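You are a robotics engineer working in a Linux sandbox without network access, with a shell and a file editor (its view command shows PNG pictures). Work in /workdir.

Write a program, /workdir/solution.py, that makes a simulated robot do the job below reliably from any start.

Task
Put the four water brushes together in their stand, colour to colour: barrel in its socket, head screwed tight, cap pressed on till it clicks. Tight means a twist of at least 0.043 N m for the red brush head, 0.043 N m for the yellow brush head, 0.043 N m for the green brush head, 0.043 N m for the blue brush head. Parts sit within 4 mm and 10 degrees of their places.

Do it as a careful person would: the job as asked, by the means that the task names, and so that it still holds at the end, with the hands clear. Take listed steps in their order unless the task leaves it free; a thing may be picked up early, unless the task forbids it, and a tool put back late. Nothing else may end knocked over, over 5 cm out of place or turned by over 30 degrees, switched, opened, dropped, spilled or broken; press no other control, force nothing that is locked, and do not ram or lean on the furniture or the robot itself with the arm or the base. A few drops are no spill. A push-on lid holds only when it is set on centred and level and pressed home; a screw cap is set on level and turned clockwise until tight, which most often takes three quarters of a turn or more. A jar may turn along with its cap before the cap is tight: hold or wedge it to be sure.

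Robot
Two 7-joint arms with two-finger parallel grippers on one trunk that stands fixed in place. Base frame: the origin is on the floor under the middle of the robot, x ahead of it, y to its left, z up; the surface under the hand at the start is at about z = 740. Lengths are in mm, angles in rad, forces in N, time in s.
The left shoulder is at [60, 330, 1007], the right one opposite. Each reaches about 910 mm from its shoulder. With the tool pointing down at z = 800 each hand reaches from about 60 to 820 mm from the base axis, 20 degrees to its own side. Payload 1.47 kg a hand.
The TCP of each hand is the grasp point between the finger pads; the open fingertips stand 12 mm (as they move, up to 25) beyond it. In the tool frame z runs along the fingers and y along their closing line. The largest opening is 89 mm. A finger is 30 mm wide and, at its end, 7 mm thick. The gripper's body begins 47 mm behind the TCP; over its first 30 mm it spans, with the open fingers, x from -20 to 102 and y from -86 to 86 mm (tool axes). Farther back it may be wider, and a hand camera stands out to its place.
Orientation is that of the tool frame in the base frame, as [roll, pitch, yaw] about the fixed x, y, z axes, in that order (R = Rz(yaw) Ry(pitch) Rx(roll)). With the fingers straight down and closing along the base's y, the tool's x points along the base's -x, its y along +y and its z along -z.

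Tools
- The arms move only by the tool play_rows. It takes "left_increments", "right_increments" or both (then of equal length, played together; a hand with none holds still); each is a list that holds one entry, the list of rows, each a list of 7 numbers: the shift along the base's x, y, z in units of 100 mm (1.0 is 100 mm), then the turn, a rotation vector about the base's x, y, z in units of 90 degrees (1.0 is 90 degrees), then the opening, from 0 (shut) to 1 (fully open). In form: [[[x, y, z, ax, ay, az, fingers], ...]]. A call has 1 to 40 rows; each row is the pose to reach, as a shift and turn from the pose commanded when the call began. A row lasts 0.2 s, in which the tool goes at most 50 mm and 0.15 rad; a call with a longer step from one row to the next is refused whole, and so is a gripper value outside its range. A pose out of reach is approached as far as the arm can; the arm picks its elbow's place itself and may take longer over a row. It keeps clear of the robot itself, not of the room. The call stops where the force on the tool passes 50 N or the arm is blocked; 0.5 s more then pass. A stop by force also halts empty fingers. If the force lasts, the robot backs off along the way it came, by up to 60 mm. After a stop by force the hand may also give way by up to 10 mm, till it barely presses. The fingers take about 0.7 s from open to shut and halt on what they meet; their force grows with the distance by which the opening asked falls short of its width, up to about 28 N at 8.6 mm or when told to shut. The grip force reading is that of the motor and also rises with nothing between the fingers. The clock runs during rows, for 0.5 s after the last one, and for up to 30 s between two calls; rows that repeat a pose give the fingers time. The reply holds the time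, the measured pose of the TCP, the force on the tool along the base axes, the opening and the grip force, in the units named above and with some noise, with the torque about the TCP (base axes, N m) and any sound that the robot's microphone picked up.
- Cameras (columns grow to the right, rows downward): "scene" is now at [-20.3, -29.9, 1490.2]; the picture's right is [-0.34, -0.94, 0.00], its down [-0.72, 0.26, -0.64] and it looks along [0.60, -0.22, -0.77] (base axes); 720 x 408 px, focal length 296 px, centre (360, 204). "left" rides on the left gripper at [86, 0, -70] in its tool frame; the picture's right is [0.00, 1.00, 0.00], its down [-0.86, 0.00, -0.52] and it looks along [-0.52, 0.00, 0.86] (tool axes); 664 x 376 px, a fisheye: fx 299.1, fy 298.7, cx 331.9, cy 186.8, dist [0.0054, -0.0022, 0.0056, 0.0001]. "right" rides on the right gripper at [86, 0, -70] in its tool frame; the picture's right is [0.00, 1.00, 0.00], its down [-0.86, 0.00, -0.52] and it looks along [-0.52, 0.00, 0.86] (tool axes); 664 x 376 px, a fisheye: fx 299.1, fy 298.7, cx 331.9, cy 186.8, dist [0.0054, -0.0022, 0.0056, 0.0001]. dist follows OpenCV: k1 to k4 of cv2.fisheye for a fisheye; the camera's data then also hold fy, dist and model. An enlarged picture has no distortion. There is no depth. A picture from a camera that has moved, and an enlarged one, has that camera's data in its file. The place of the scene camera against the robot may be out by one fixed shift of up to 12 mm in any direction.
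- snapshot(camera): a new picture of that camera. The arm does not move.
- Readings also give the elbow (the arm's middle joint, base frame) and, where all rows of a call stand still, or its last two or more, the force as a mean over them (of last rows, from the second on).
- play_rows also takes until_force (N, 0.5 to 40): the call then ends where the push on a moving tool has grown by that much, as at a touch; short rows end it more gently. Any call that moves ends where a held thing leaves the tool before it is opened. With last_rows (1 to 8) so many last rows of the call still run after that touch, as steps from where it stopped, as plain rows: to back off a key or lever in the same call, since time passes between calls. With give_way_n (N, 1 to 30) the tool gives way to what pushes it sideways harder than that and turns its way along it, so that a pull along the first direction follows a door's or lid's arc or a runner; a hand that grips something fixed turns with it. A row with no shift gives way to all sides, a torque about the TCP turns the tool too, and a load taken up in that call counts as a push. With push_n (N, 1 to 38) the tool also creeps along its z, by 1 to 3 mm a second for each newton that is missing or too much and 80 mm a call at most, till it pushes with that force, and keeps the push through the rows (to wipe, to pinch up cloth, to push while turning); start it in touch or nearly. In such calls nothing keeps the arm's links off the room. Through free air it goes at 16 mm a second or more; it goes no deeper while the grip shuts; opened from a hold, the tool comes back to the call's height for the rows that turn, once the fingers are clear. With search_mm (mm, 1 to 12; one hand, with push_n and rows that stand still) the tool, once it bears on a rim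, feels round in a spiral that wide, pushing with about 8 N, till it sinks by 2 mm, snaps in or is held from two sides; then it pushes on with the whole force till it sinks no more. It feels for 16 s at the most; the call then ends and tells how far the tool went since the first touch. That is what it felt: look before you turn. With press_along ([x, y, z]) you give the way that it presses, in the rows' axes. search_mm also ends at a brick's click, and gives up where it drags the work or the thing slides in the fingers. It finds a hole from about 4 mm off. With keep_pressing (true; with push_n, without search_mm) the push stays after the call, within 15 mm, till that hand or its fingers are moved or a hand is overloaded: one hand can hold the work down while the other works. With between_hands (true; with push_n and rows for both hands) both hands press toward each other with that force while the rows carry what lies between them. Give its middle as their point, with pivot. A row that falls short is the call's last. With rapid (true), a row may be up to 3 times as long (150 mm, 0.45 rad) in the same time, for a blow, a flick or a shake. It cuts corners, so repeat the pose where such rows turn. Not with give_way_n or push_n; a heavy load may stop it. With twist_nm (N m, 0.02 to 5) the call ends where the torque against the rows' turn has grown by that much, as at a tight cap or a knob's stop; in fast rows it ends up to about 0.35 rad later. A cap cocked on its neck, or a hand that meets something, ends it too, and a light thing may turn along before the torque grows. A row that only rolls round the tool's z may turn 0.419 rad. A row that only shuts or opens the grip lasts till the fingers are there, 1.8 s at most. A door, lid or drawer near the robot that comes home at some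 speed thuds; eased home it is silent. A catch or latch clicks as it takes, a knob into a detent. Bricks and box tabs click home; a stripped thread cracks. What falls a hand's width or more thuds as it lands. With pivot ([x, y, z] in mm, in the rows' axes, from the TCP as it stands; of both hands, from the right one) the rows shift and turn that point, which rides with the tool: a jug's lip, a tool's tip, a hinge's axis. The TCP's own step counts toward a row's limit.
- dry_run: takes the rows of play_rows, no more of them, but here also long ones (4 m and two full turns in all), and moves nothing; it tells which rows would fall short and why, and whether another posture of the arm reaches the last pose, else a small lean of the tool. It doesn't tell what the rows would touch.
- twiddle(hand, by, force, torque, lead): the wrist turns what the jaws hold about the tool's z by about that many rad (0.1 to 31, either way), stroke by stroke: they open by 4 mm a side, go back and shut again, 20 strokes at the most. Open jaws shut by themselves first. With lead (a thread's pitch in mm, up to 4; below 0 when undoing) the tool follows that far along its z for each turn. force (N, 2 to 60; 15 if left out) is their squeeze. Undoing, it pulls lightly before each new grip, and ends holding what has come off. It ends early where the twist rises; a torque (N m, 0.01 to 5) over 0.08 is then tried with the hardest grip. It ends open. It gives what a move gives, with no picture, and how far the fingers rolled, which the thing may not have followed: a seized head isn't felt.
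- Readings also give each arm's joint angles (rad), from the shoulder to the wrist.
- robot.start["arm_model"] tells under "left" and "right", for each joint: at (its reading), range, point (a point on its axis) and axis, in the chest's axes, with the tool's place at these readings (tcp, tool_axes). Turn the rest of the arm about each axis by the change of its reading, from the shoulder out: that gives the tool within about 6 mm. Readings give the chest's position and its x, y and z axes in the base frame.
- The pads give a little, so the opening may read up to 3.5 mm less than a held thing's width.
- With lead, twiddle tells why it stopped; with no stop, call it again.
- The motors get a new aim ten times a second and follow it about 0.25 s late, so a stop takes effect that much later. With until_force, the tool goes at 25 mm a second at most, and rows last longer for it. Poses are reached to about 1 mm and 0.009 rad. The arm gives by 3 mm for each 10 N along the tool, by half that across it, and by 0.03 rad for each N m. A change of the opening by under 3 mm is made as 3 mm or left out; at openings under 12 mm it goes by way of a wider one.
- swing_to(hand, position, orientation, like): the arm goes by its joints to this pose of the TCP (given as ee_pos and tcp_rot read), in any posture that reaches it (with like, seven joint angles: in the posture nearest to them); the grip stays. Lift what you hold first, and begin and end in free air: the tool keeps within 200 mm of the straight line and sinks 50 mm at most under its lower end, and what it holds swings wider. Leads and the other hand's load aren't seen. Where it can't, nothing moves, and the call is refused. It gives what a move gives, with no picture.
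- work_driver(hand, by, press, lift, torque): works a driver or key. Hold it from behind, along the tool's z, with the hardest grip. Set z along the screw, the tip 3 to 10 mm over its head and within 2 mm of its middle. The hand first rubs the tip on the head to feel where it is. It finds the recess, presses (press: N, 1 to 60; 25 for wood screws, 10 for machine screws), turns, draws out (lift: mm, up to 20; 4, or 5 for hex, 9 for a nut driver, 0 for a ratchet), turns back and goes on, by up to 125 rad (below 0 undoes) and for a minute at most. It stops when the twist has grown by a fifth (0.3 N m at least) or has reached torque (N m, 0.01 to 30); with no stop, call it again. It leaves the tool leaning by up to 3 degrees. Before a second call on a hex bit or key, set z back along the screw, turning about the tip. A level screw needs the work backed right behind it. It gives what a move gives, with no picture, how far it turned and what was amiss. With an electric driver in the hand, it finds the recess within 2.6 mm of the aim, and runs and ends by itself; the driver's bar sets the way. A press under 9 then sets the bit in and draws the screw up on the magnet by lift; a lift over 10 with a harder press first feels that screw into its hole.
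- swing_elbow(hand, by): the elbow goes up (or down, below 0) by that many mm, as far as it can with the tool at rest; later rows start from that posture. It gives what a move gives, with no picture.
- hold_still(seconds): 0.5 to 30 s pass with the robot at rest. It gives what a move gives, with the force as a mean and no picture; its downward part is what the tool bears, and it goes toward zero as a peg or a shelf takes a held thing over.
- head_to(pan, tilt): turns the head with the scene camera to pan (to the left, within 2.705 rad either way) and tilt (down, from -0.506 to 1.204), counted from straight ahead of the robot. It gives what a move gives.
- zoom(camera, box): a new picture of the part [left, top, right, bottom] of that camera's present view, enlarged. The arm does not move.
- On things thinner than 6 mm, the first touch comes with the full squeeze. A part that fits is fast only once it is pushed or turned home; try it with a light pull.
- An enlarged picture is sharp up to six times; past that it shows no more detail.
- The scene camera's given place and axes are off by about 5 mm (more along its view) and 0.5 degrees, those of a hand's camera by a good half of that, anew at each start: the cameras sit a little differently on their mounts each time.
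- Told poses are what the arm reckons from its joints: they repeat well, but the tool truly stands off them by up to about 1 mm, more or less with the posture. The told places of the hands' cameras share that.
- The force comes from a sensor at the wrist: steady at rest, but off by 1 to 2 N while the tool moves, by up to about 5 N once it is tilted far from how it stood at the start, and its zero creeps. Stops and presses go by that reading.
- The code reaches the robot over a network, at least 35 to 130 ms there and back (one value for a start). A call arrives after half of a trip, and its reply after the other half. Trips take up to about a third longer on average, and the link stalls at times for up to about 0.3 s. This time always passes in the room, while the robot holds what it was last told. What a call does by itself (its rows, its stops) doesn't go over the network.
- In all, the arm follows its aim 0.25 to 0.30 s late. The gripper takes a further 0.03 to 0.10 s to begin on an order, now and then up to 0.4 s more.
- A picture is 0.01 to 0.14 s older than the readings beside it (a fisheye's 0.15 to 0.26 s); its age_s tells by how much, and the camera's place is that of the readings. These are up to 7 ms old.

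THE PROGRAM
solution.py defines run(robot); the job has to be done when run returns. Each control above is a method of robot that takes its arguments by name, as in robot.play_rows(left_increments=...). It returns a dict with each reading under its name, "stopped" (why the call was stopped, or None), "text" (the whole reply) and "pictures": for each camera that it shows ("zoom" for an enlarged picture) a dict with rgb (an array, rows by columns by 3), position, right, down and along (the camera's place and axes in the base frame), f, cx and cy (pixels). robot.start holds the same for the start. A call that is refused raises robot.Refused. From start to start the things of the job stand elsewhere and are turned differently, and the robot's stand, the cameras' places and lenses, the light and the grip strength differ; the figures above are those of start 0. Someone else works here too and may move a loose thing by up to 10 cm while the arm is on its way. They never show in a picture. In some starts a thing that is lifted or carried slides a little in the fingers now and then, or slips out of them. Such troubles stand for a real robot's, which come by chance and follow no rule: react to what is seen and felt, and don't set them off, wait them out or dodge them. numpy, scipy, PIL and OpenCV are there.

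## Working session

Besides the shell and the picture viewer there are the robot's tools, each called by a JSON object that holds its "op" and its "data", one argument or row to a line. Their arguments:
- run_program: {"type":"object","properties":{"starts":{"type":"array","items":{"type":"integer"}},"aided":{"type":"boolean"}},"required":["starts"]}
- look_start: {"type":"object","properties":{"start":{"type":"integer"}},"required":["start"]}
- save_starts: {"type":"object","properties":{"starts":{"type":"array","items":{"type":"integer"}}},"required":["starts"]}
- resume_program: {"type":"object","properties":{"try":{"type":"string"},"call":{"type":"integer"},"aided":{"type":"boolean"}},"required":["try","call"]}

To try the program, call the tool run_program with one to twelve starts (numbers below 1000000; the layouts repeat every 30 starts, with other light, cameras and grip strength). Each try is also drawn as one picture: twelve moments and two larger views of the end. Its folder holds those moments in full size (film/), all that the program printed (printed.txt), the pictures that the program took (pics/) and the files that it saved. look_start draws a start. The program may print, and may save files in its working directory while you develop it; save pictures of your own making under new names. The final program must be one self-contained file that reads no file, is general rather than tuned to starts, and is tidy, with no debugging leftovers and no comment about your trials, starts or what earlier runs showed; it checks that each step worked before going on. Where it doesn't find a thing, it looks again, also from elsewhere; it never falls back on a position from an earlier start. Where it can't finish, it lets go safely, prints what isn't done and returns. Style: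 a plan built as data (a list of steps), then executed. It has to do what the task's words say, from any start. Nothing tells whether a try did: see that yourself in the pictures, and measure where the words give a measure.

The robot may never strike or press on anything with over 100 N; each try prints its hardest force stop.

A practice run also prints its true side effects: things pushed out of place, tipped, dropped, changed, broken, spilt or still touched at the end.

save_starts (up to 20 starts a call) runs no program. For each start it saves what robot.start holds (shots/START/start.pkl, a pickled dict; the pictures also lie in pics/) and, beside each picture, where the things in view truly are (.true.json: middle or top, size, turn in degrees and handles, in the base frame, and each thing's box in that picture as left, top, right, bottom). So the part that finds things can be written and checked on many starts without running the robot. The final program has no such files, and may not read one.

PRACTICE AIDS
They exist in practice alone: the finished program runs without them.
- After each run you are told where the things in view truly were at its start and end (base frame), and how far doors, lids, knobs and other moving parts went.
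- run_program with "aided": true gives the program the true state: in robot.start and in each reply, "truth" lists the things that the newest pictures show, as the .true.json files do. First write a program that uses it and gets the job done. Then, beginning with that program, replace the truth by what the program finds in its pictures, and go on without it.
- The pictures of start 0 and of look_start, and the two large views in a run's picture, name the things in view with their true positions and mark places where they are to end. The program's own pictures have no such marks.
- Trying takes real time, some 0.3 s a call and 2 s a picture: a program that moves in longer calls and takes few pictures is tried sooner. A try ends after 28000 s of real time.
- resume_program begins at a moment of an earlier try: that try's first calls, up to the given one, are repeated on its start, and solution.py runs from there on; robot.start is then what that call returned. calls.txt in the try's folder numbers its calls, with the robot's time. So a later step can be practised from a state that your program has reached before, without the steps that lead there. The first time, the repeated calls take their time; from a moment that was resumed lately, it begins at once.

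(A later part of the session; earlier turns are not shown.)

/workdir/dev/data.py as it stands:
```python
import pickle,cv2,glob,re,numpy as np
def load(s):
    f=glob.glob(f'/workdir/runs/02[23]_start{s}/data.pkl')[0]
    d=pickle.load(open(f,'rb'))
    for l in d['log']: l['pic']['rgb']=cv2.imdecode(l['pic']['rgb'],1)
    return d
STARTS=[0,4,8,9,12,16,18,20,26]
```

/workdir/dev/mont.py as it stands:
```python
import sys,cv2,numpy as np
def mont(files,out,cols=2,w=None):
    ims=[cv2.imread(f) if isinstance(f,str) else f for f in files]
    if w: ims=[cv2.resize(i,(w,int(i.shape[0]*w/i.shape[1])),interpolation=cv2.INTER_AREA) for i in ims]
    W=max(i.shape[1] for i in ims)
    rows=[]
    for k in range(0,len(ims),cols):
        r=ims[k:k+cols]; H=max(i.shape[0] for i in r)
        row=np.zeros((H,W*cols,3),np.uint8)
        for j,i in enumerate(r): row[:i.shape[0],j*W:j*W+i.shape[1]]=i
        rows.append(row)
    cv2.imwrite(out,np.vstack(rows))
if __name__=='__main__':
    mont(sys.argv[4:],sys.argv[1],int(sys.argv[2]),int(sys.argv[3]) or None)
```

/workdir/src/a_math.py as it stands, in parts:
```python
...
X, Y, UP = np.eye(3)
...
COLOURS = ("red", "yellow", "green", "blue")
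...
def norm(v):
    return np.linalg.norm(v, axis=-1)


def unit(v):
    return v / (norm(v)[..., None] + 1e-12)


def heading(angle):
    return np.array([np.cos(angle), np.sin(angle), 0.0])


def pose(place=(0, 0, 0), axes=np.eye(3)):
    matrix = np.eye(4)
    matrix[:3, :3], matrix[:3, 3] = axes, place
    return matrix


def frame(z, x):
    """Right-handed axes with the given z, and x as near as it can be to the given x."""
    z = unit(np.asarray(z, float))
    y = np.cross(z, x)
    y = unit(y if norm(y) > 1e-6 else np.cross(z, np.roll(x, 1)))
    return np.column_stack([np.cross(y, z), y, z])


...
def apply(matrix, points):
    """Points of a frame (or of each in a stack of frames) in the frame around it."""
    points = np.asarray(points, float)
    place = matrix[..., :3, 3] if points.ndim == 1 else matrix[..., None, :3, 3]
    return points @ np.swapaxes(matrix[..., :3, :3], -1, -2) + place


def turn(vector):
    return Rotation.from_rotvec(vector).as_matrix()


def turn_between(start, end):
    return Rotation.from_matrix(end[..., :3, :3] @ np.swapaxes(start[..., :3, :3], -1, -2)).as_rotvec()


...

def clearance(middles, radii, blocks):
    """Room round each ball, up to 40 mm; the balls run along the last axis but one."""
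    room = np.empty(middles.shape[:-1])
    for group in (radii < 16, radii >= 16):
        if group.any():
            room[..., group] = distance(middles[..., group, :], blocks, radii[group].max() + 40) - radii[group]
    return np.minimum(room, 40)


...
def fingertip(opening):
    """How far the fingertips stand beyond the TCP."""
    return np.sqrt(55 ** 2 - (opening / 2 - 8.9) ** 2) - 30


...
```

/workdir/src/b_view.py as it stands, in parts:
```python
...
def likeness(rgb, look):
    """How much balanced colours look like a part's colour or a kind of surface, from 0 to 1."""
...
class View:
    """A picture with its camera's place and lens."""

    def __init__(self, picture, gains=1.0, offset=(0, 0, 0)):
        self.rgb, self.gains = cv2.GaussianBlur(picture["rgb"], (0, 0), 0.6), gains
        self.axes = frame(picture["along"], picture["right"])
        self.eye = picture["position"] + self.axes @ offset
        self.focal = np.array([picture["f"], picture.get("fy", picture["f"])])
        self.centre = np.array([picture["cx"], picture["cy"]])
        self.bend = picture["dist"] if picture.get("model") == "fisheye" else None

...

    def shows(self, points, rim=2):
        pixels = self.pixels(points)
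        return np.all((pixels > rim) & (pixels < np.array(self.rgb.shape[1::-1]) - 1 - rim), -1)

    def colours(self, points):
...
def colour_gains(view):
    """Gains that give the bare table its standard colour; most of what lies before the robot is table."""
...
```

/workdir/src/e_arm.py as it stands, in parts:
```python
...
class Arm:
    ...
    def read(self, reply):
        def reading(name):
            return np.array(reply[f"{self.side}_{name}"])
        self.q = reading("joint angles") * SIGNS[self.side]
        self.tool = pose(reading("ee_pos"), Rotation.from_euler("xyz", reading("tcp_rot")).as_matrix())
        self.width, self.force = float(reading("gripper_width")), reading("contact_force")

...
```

View /workdir/pics/m1.png

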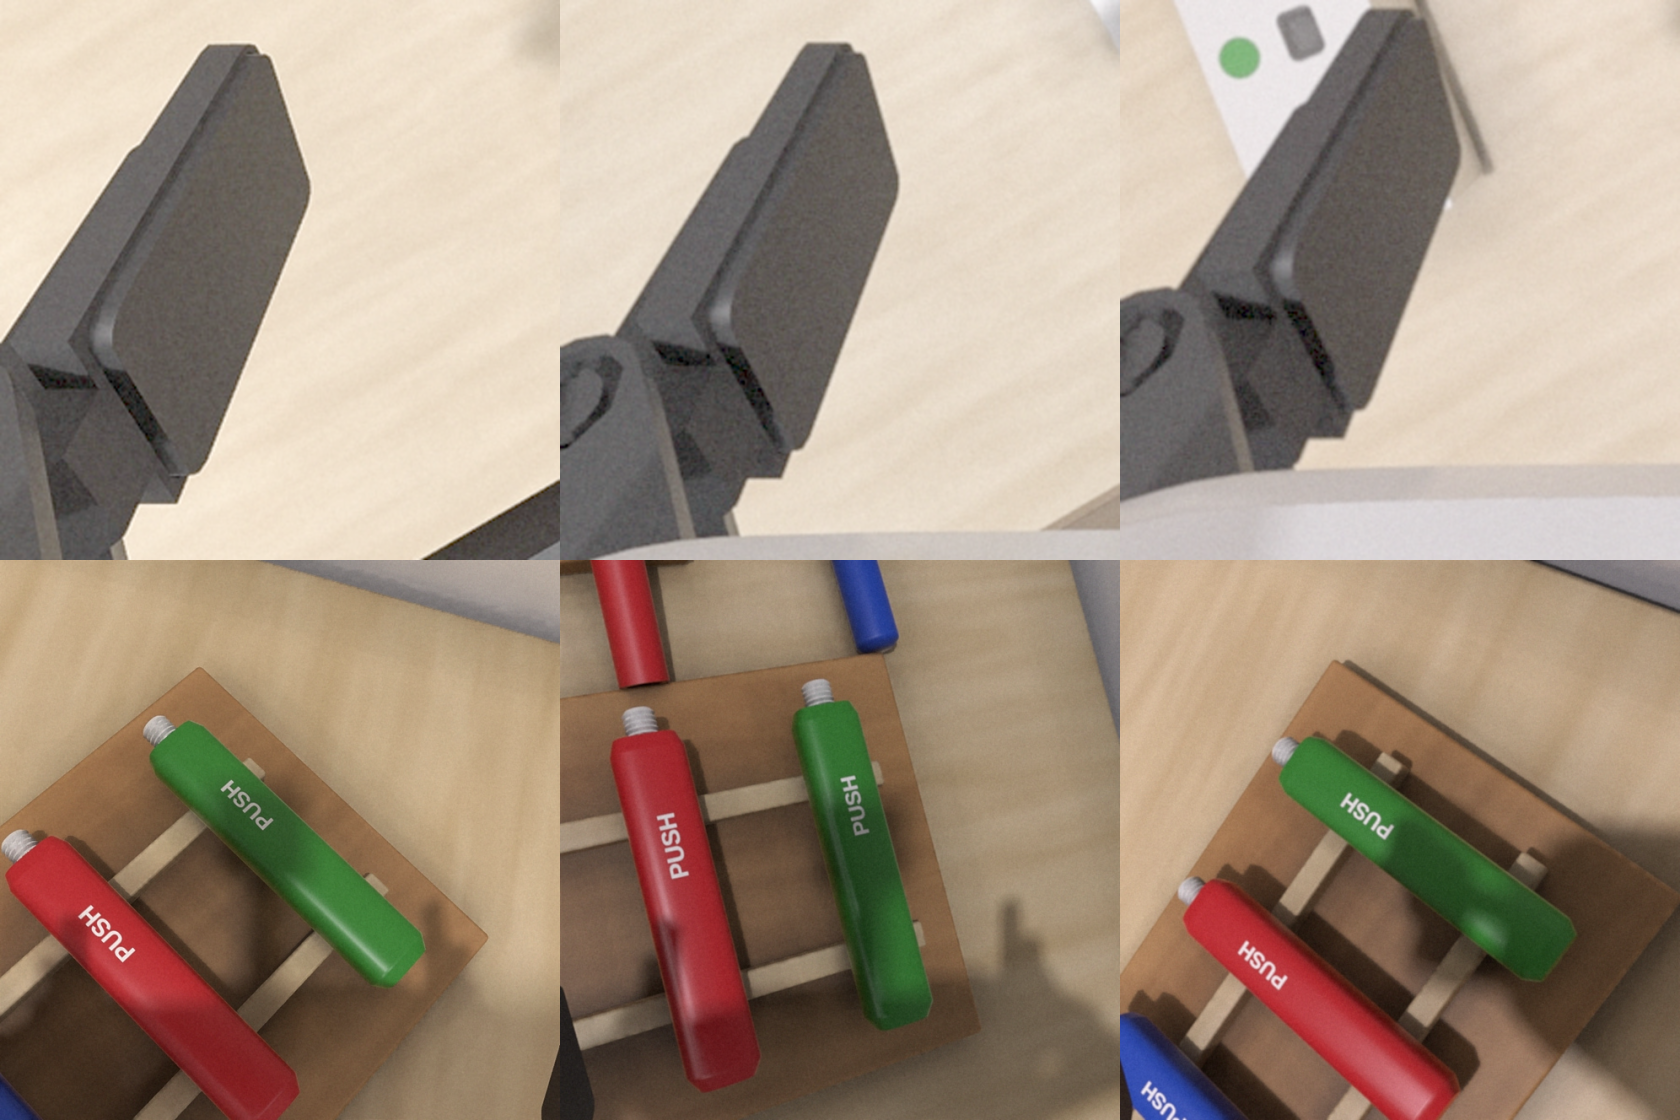

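```bash
cd /workdir; python3 - <<'EOF'
import re
p='src/a_math.py'; s=open(p).read()
s=s.replace('''def clearance(middles, radii, blocks):''','''def hidden(points, eye, blocks):
    """Which points lie in a block or behind it."""
    covered = np.zeros(points.shape[:-1], bool)
    for matrix, half, radius in blocks:
        start, way = (eye - matrix[:3, 3]) @ matrix[:3, :3], (points - eye) @ matrix[:3, :3] + 1e-9
        enter, leave = 0.0, 1.0
        for axis in range(3):
            middle, spread = -start[axis] / way[..., axis], (half[axis] + radius) / np.abs(way[..., axis])
            enter, leave = np.maximum(enter, middle - spread), np.minimum(leave, middle + spread)
        covered |= enter < leave
    return covered


def clearance(middles, radii, blocks):''')
open(p,'w').write(s)
p='src/b_view.py'; s=open(p).read()
s=s.replace('''    def __init__(self, picture, gains=1.0, offset=(0, 0, 0)):
        self.rgb, self.gains = cv2.GaussianBlur(picture["rgb"], (0, 0), 0.6), gains
''','''    def __init__(self, picture, gains=1.0, offset=(0, 0, 0), screens=()):
        self.rgb, self.gains = cv2.GaussianBlur(picture["rgb"], (0, 0), 0.6), gains
        self.screens = list(screens)  # blocks that stand in the view
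''')
s=s.replace('''    def shows(self, points, rim=2):
        pixels = self.pixels(points)
        return np.all((pixels > rim) & (pixels < np.array(self.rgb.shape[1::-1]) - 1 - rim), -1)
''','''    def shows(self, points, screens=()):
        pixels = self.pixels(points)
        inside = np.all((pixels > 2) & (pixels < np.array(self.rgb.shape[1::-1]) - 3), -1)
        inside[inside] = ~hidden(points[inside], self.eye, [*self.screens, *screens])
        return inside
''')
open(p,'w').write(s)
EOF
cat > src/c_fit.py <<'EOF'


# ------------------------------------------------------------------ outlines

Piece = namedtuple("Piece", "look corners")  # a convex solid of one look
Fit = namedtuple("Fit", "pose agreement seen")  # shares of the outline that match, and that are in view


def solid(*sections):
    """Corners of a solid along z from its sections: (z, radius, straight half length in x, the same in y)."""
    around = np.array([heading(angle) for angle in np.radians(np.arange(3.75, 360, 7.5))])
    return np.concatenate([around * radius + np.sign(around) * [*(straight or (0, 0)), 0] + z * UP
                           for z, radius, *straight in sections])


def outline(corners, eye, count):
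    """Points spread along the outline of a convex solid as an eye sees it, and their outward normals."""
    local = (corners - eye) @ frame(corners.mean(0) - eye, X)
    flat = local[:, :2] / local[:, 2:]
    ring = cv2.convexHull(flat.astype(np.float32) * 1000, returnPoints=False)[:, 0]
    ring = np.r_[ring, ring[0]]
    along = np.r_[0, np.cumsum(norm(np.diff(flat[ring], axis=0)) + 1e-12)]
    places = np.interp((np.arange(count) + 0.5) / count * along[-1], along, np.arange(len(ring)))
    edge = places.astype(int)
    start, way = corners[ring[edge]], corners[ring[edge + 1]] - corners[ring[edge]]
    points = start + way * (places - edge)[:, None]
    return points, unit(np.cross(way, points - eye))


def edges(view, look, points, normals, reach):
    """How far along each normal the look ends, and whether it clearly does so within reach."""
    grain = view.grain(points[0])
    reach = max(reach, 2.5 * grain)
    step, wide = max(grain * 0.7, reach / 12), 5
    count = int(reach / step) + wide
    colours = view.colours(points[:, None] + normals[:, None] * (np.arange(-count, count) + 0.5)[:, None] * step)
    sums = np.pad(np.cumsum(likeness(colours, look), 1), ((0, 0), (1, 0)))
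    falls = (2 * sums[:, wide:-wide] - sums[:, :-2 * wide] - sums[:, 2 * wide:]) / wide
    start = np.argmax(falls - np.linspace(-0.3, 0.3, falls.shape[1]) ** 2, 1)
    window = np.take_along_axis(colours, (start[:, None] + np.arange(2 * wide))[..., None], 1)
    inner, outer = window[:, :2].mean(1), window[:, -2:].mean(1)
    change = outer - inner
    if look in COLOURS:  # shading on the part must not count
        change -= 0.9 * unit(inner) * np.sum(change * unit(inner), 1, keepdims=True)
    share = np.einsum("nkc,nc->nk", outer[:, None] - window, change) / (np.sum(change * (outer - inner), 1) + 1)[:, None]
    return (start - count + np.clip(share, 0, 1).sum(1)) * step, falls[np.arange(len(points)), start] > 0.4


def fit(pieces, start, views, slack=(8, 8, 8, 0.3, 0.3, 0.3), reach=5.0, screens=()):
    """Move a shape till its outlines lie on the edges in the views.

    `slack` tells how far it may shift along, and turn about, the axes that it starts with.
    """
    matrix, moved = start, np.zeros(6)
    pivot = np.concatenate([piece.corners for piece in pieces]).mean(0)
    axes = start[:3, :3]
    for reach in np.maximum(reach * np.array([1, 1, 0.6, 0.35, 0.2, 0.15, 0.15]), 0.9):
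        middle = apply(matrix, pivot)
        normal, pull = np.diag(1 / np.square(slack)), -moved / np.square(slack)
        whole = shown = matched = 1e-6
        for view, (look, corners) in itertools.product(views, pieces):
            count = int(np.ptp(corners, axis=0).max() * 1.2) + 16
            points, normals = outline(apply(matrix, corners), view.eye, count)
            usable = view.shows(points + normals * 1.5, screens)
            for other in pieces:
                if other.corners is not corners:
                    usable &= ~within_outline(points + normals * 0.7, apply(matrix, other.corners), view.eye)
            whole += count
            if usable.sum() < 3:
                continue
            points, normals = points[usable], normals[usable]
            offsets, found = edges(view, look, points, normals, reach)
            spread = max(reach / 4, 0.6 * view.grain(middle))
            weights = found / (1 + (offsets / spread) ** 2) ** 2 / (3 * spread) ** 2 * (0.3 if look == "white" else 1)
            rates = np.column_stack([normals @ axes, np.cross(points - middle, normals) @ axes])
            normal += rates.T @ (rates * weights[:, None])
            pull += rates.T @ (offsets * weights)
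            shown += len(points)
            matched += np.sum(found * np.exp(-(offsets / spread / 2) ** 2))
        change = np.linalg.solve(normal, pull)
        moved += change
        matrix = pose(middle + axes @ change[:3], turn(axes @ change[3:])) @ pose(-middle) @ matrix
    return Fit(matrix, matched / max(shown, 20), shown / whole)


def within_outline(points, corners, eye):
    """Which points an eye sees in line with a convex solid."""
    rim, normals = outline(corners, eye, 24)
    return ((points - eye) @ normals.T).max(1) < 0


def finger_pads(opening):
    tip, face = fingertip(opening), opening / 2
    upright = pose([0, 0, tip - 22], np.array([X, UP, -Y]).T)
    return [Piece("dark", apply(upright, solid((side * face, 3.5, 11.5, 17.5), (side * (face + 2), 3.5, 11.5, 17.5),
                                               (side * (face + 2.01), 3.5, 12.5, 18.5), (side * (face + 7), 3.5, 12.5, 18.5))))
            for side in (1, -1)]


SHAPES = {
    "barrel": lambda colour: [
        Piece(colour, solid((0, 3, 4.5, 1.5), (4, 5.5, 4.5, 1.5), (92, 5.5, 4.5, 1.5), (96, 4.2, 4.5, 1.5))),
        Piece("white", solid((96, 4.3), (103, 4.3)))],
    "head": lambda colour: [
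        Piece(colour, solid((0, 8.3), (1.5, 8.6), (14.5, 8.6), (16, 8.3))),
        Piece("white", solid((16, 5), (24, 5), (34, 2.7)))],
    "cap": lambda colour: [Piece(colour, solid((0, 7.7), (42.3, 7.7), (44.5, 5.5)))]}
EOF
cat > dev/lib.py <<'EOF'
import glob,sys,time
sys.path.insert(0,'/workdir/dev')
exec(''.join(open(f).read() for f in sorted(glob.glob('/workdir/src/*.py'))))
from data import *
from mont import mont
np.set_printoptions(precision=2,suppress=True,linewidth=170)
def draw(view,pieces,M,im=None,col=(0,255,255)):
    im=np.ascontiguousarray(view.rgb[...,::-1]).copy() if im is None else im
    for p in pieces:
        pts,_=outline(apply(M,p.corners),view.eye,100)
        for x,y in view.pixels(pts): cv2.circle(im,(int(round(x*4)),int(round(y*4))),3,col,-1,cv2.LINE_AA,2)
    return im
def gains_of(d): return {h:colour_gains(View(d['start'][h])) for h in('left','right')}
EOF
cat > dev/t_fing.py <<'EOF'
from lib import *
ims=[];O=[]
for s in STARTS:
    d=load(s); g=gains_of(d)
    for l in d['log']:
        if l['tag']!='fingers': continue
        v=View(l['pic'],g[l['side']]); t=time.time()
        P=finger_pads(l['width'])
        f=fit(P,l['tool'],[v],(4,4,4,.005,.005,.005),5)
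        off=(l['tool'][:3,3]-f.pose[:3,3])@l['tool'][:3,:3]
        O.append(off)
        print(s,l['side'],l['width'],off,turn_between(l['tool'],f.pose)@l['tool'][:3,:3]*57,round(f.agreement,2),round(f.seen,2),round(time.time()-t,2), (v.eye-l['tool'][:3,3])@l['tool'][:3,:3])
        if len(ims)<4: ims.append(cv2.resize(draw(v,P,f.pose)[340:664],None,fx=1.3,fy=1.3))
print(np.mean(O,0),np.std(O,0))
mont(ims,'/workdir/pics/m1.png',2)
EOF
cd dev; python3 t_fing.py
```

```text
0 left 88.8 [-0.2   2.07  3.38] [ 0.07 -0.01 -0.05] 0.44 0.98 0.01 [ 86.41  -0.4  -70.52]
0 right 88.8 [0.25 1.2  2.7 ] [-0.02 -0.01 -0.  ] 0.5 0.98 0.01 [ 85.12   0.01 -69.6 ]
4 left 88.9 [-3.06 -0.86  3.25] [ 0.1  -0.01 -0.06] 0.48 0.97 0.01 [ 86.6    0.6  -71.02]
4 right 88.9 [-1.4   1.56  2.33] [ 0.03  0.01 -0.01] 0.22 0.96 0.01 [ 86.47   0.11 -68.7 ]
8 left 88.8 [-2.65  0.56  0.22] [-0.01 -0.01  0.  ] 0.32 1.0 0.01 [ 86.64   0.47 -70.76]
8 right 88.8 [-0.19 -1.03  0.64] [-0.02 -0.01  0.01] 0.52 1.0 0.01 [ 86.48   0.39 -69.16]
9 left 88.7 [-1.85 -1.55  2.79] [ 0.06 -0.02 -0.02] 0.54 0.96 0.01 [ 86.18  -0.48 -70.46]
9 right 88.7 [ 0.48  0.42 -1.51] [ 0.01 -0.01 -0.01] 0.29 1.0 0.01 [ 85.86   0.39 -69.34]
12 left 88.8 [-2.46 -1.28 -2.96] [-0.05 -0.02  0.06] 0.56 1.0 0.01 [ 87.12  -0.59 -70.32]
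12 right 88.8 [-3.94 -0.43 -1.94] [ 0.02 -0.01 -0.05] 0.51 0.99 0.01 [ 86.18  -0.3  -68.85]
16 left 88.7 [-2.12  0.35  0.26] [ 0.1  -0.01 -0.08] 0.48 1.0 0.01 [ 87.01   0.55 -71.05]
16 right 88.7 [-2.66  0.77 -3.42] [ 0.   -0.02 -0.07] 0.5 1.0 0.01 [ 86.12   0.66 -68.94]
18 left 88.8 [-0.3  -3.61  1.27] [ 0.04 -0.02  0.  ] 0.53 0.97 0.01 [ 86.49   0.5  -70.75]
18 right 88.8 [ 0.81 -1.13 -3.59] [-0.01 -0.01 -0.02] 0.33 1.0 0.01 [ 86.01   0.1  -69.45]
20 left 88.8 [ 1.54 -1.67  1.63] [ 0.02 -0.   -0.03] 0.2 1.0 0.01 [ 86.35   0.58 -70.53]
20 right 88.8 [ 0.76 -1.79  2.76] [-0.08 -0.01  0.04] 0.44 0.94 0.01 [ 86.35   0.45 -68.96]
26 left 88.8 [-1.49 -0.67  0.97] [-0.   -0.   -0.01] 0.22 1.0 0.01 [ 86.19  -0.05 -70.8 ]
26 right 88.8 [ 1.95  1.52 -1.19] [-0.07 -0.01  0.04] 0.46 1.0 0.01 [ 85.61   0.6  -69.53]
[-0.92 -0.31  0.42] [1.66 1.43 2.28]
```

View /workdir/pics/m1.png

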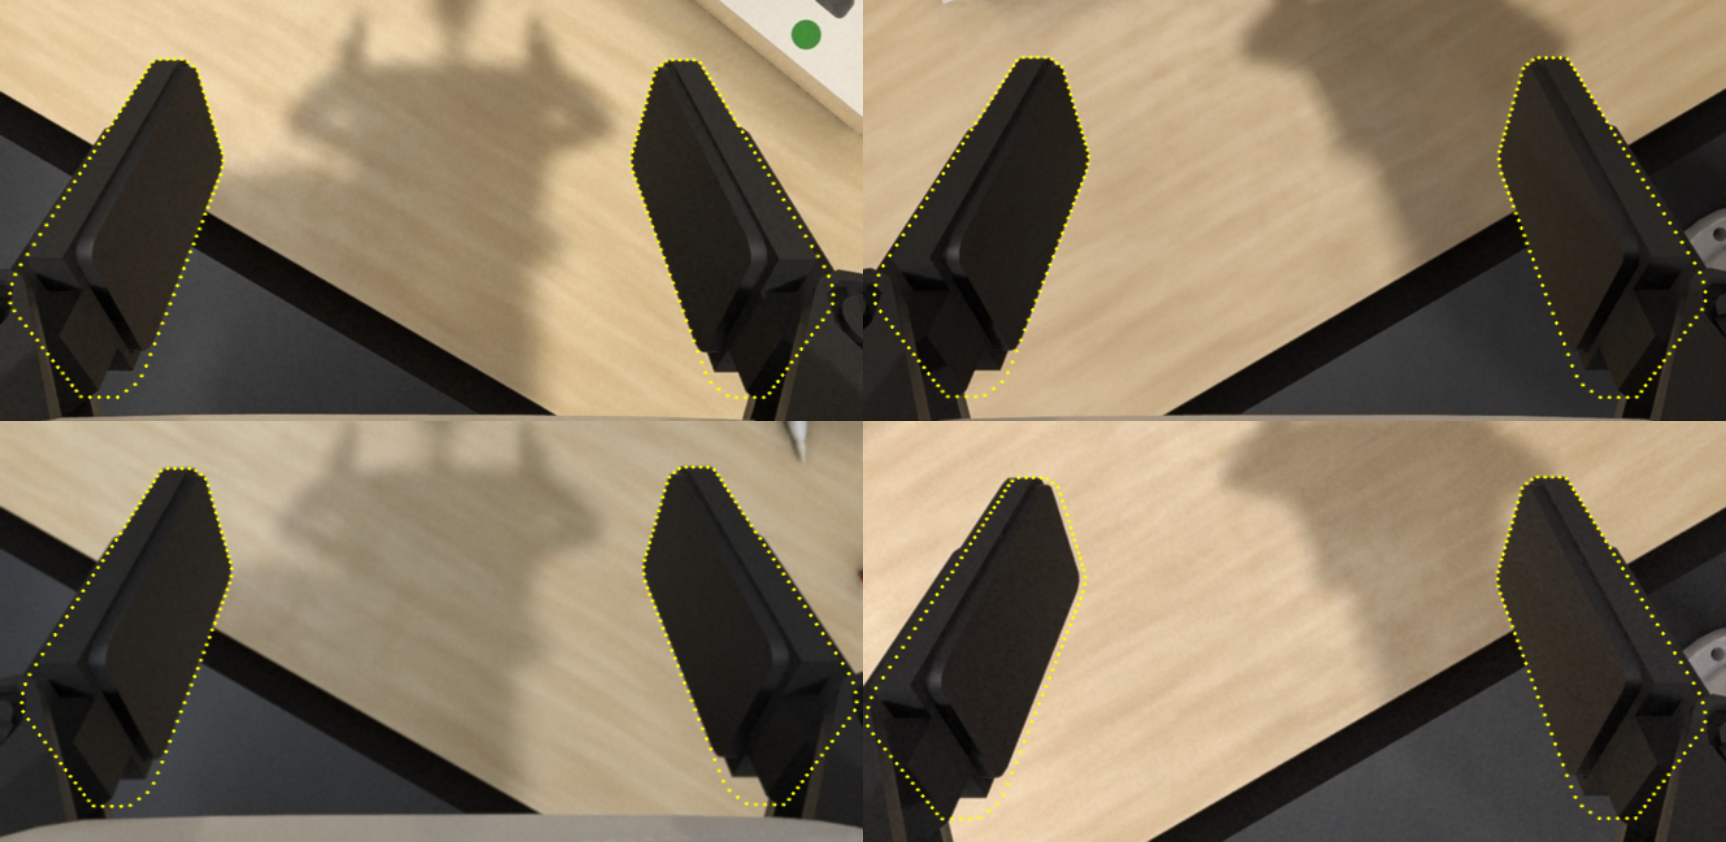

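```bash
cd /workdir; python3 - <<'EOF'
p='src/c_fit.py'; s=open(p).read()
a=s.index('def fit('); b=s.index('def within_outline')
s=s[:a]+'''def misses(pieces, matrix, views, reach, screens):
    """For each point of a shape's outlines: place, normal, way to the edge, trust in it, pixel size, if in view."""
    table = []
    for view, (look, corners) in itertools.product(views, pieces):
        points, normals = outline(apply(matrix, corners), view.eye, int(np.ptp(corners, axis=0).max() * 1.2) + 16)
        shown = view.shows(points + normals * 1.5, screens)
        for other in pieces:
            if other.corners is not corners:
                shown &= ~within_outline(points + normals * 0.7, apply(matrix, other.corners), view.eye)
        offsets, found = edges(view, look, points, normals, reach)
        trust = (found & shown) * (0.4 if look == "white" else 1.0)
        table.append((points, normals, offsets, trust, view.grain(points), shown))
    return [np.concatenate(column) for column in zip(*table)]


def fit(pieces, start, views, slack=(8, 8, 8, 0.3, 0.3, 0.3), reach=5.0, screens=()):
    """Move a shape till its outlines lie on the edges in the views.

    `slack` tells how far it may shift along, and turn about, the axes that it starts with.
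    """
    matrix, axes, moved = start, start[:3, :3], np.zeros(6)
    pivot = np.concatenate([piece.corners for piece in pieces]).mean(0)
    for reach in np.maximum(reach * np.array([1, 0.8, 0.5, 0.3, 0.2, 0.1]), 0.9):
        middle = apply(matrix, pivot)
        points, normals, offsets, trust, grain, shown = misses(pieces, matrix, views, reach, screens)
        rates = np.column_stack([normals @ axes, np.cross(points - middle, normals) @ axes])
        left = offsets
        for spread in np.maximum(reach * np.array([[1], [0.5], [0.3], [0.2]]), 0.6 * grain):
            weighted = rates.T * trust / (1 + (left / spread) ** 2) ** 2 / (0.3 + grain) ** 2
            change = np.linalg.solve(weighted @ rates + np.diag(1 / np.square(slack)),
                                     weighted @ offsets - moved / np.square(slack))
            left = offsets - rates @ change
        moved += change
        matrix = pose(middle + axes @ change[:3], turn(axes @ change[3:])) @ pose(-middle) @ matrix
    matched = np.sum((trust > 0) * np.exp(-(left / (0.3 + grain)) ** 2))
    return Fit(matrix, matched / max(shown.sum(), 20), shown.mean())


'''+s[b:]
open(p,'w').write(s)
EOF
cat > dev/t_fing.py <<'EOF'
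from lib import *
from scipy.optimize import minimize
D=[]
for s in STARTS:
    d=load(s); g=gains_of(d)
    for l in d['log']:
        if l['tag']=='fingers': D.append((s,l,View(l['pic'],g[l['side']])))
def pads(p,opening=88.8):
    hx,hx2,t,t2,r,dz=p
    tip, face = fingertip(opening), opening / 2
    upright = pose([0, 0, tip - 18], np.array([X, UP, -Y]).T)
    return [Piece("dark", apply(upright, solid((side * face, r, hx-r, 18-r-dz), (side * (face + t), r, hx2-r, 18-r), (side * (face + t2), r, hx2-r, 18-r)))) for side in (1, -1)]
def ev(p,show=False):
    A=[];O=[];ims=[]
    for s,l,v in D:
        P=pads(p); f=fit(P,l['tool'],[v],(4,4,4,.002,.002,.002),5)
        pts,n,off,tr,gr,sh=misses(P,f.pose,[v],.9,())
        A.append(np.sum(tr*np.exp(-(off/.25)**2))/len(tr)); O.append((l['tool'][:3,3]-f.pose[:3,3])@l['tool'][:3,:3])
        if show:
            print(s,l['side'],O[-1],round(f.agreement,2),round(A[-1],2))
            if len(ims)<4: ims.append(cv2.resize(draw(v,P,f.pose)[340:664],None,fx=1.3,fy=1.3))
    if show: print(np.mean(O,0),np.std(O,0)); mont(ims,'/workdir/pics/m1.png',2)
    return -np.mean(A)
p0=np.array([15,16,2,7,3.5,0.5]); print(ev(p0))
r=minimize(ev,p0,method='Nelder-Mead',options=dict(maxfev=200,initial_simplex=np.r_[[p0],p0+np.eye(6)*0.7]))
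print(r.x,r.fun); ev(r.x,True)
EOF
cd dev; time python3 t_fing.py
```

```text
-0.4403924430283078
[14.89 15.79  2.58  6.76  3.41  0.72] -0.507032082115968
0 left [-0.54  2.17  3.72] 0.54 0.52
0 right [-0.08  1.12  2.95] 0.54 0.51
4 left [-3.59 -0.84  3.69] 0.56 0.5
4 right [-2.83  2.15  3.8 ] 0.56 0.5
8 left [-2.63  0.64  8.66] 0.61 0.52
8 right [-0.16 -1.04  0.83] 0.62 0.59
9 left [-2.1  -1.5   2.88] 0.6 0.56
9 right [ 0.78  0.54 -5.91] 0.56 0.42
12 left [-2.65 -1.26 -2.79] 0.6 0.53
12 right [-4.21 -0.61 -1.92] 0.57 0.45
16 left [-2.36  0.31  0.42] 0.55 0.48
16 right [-2.6   0.71 -3.65] 0.58 0.52
18 left [-0.61 -3.52  1.52] 0.56 0.52
18 right [ 1.2  -1.63 -4.27] 0.56 0.52
20 left [-1.39 -3.23  4.56] 0.56 0.5
20 right [ 0.52 -1.88  3.14] 0.53 0.49
26 left [-4.38 -2.3   4.21] 0.55 0.51
26 right [ 1.91  1.46 -1.09] 0.53 0.48
[-1.43 -0.48  1.15] [1.83 1.67 3.66]
real	0m36.022s
user	0m36.095s
sys	0m0.120s
```

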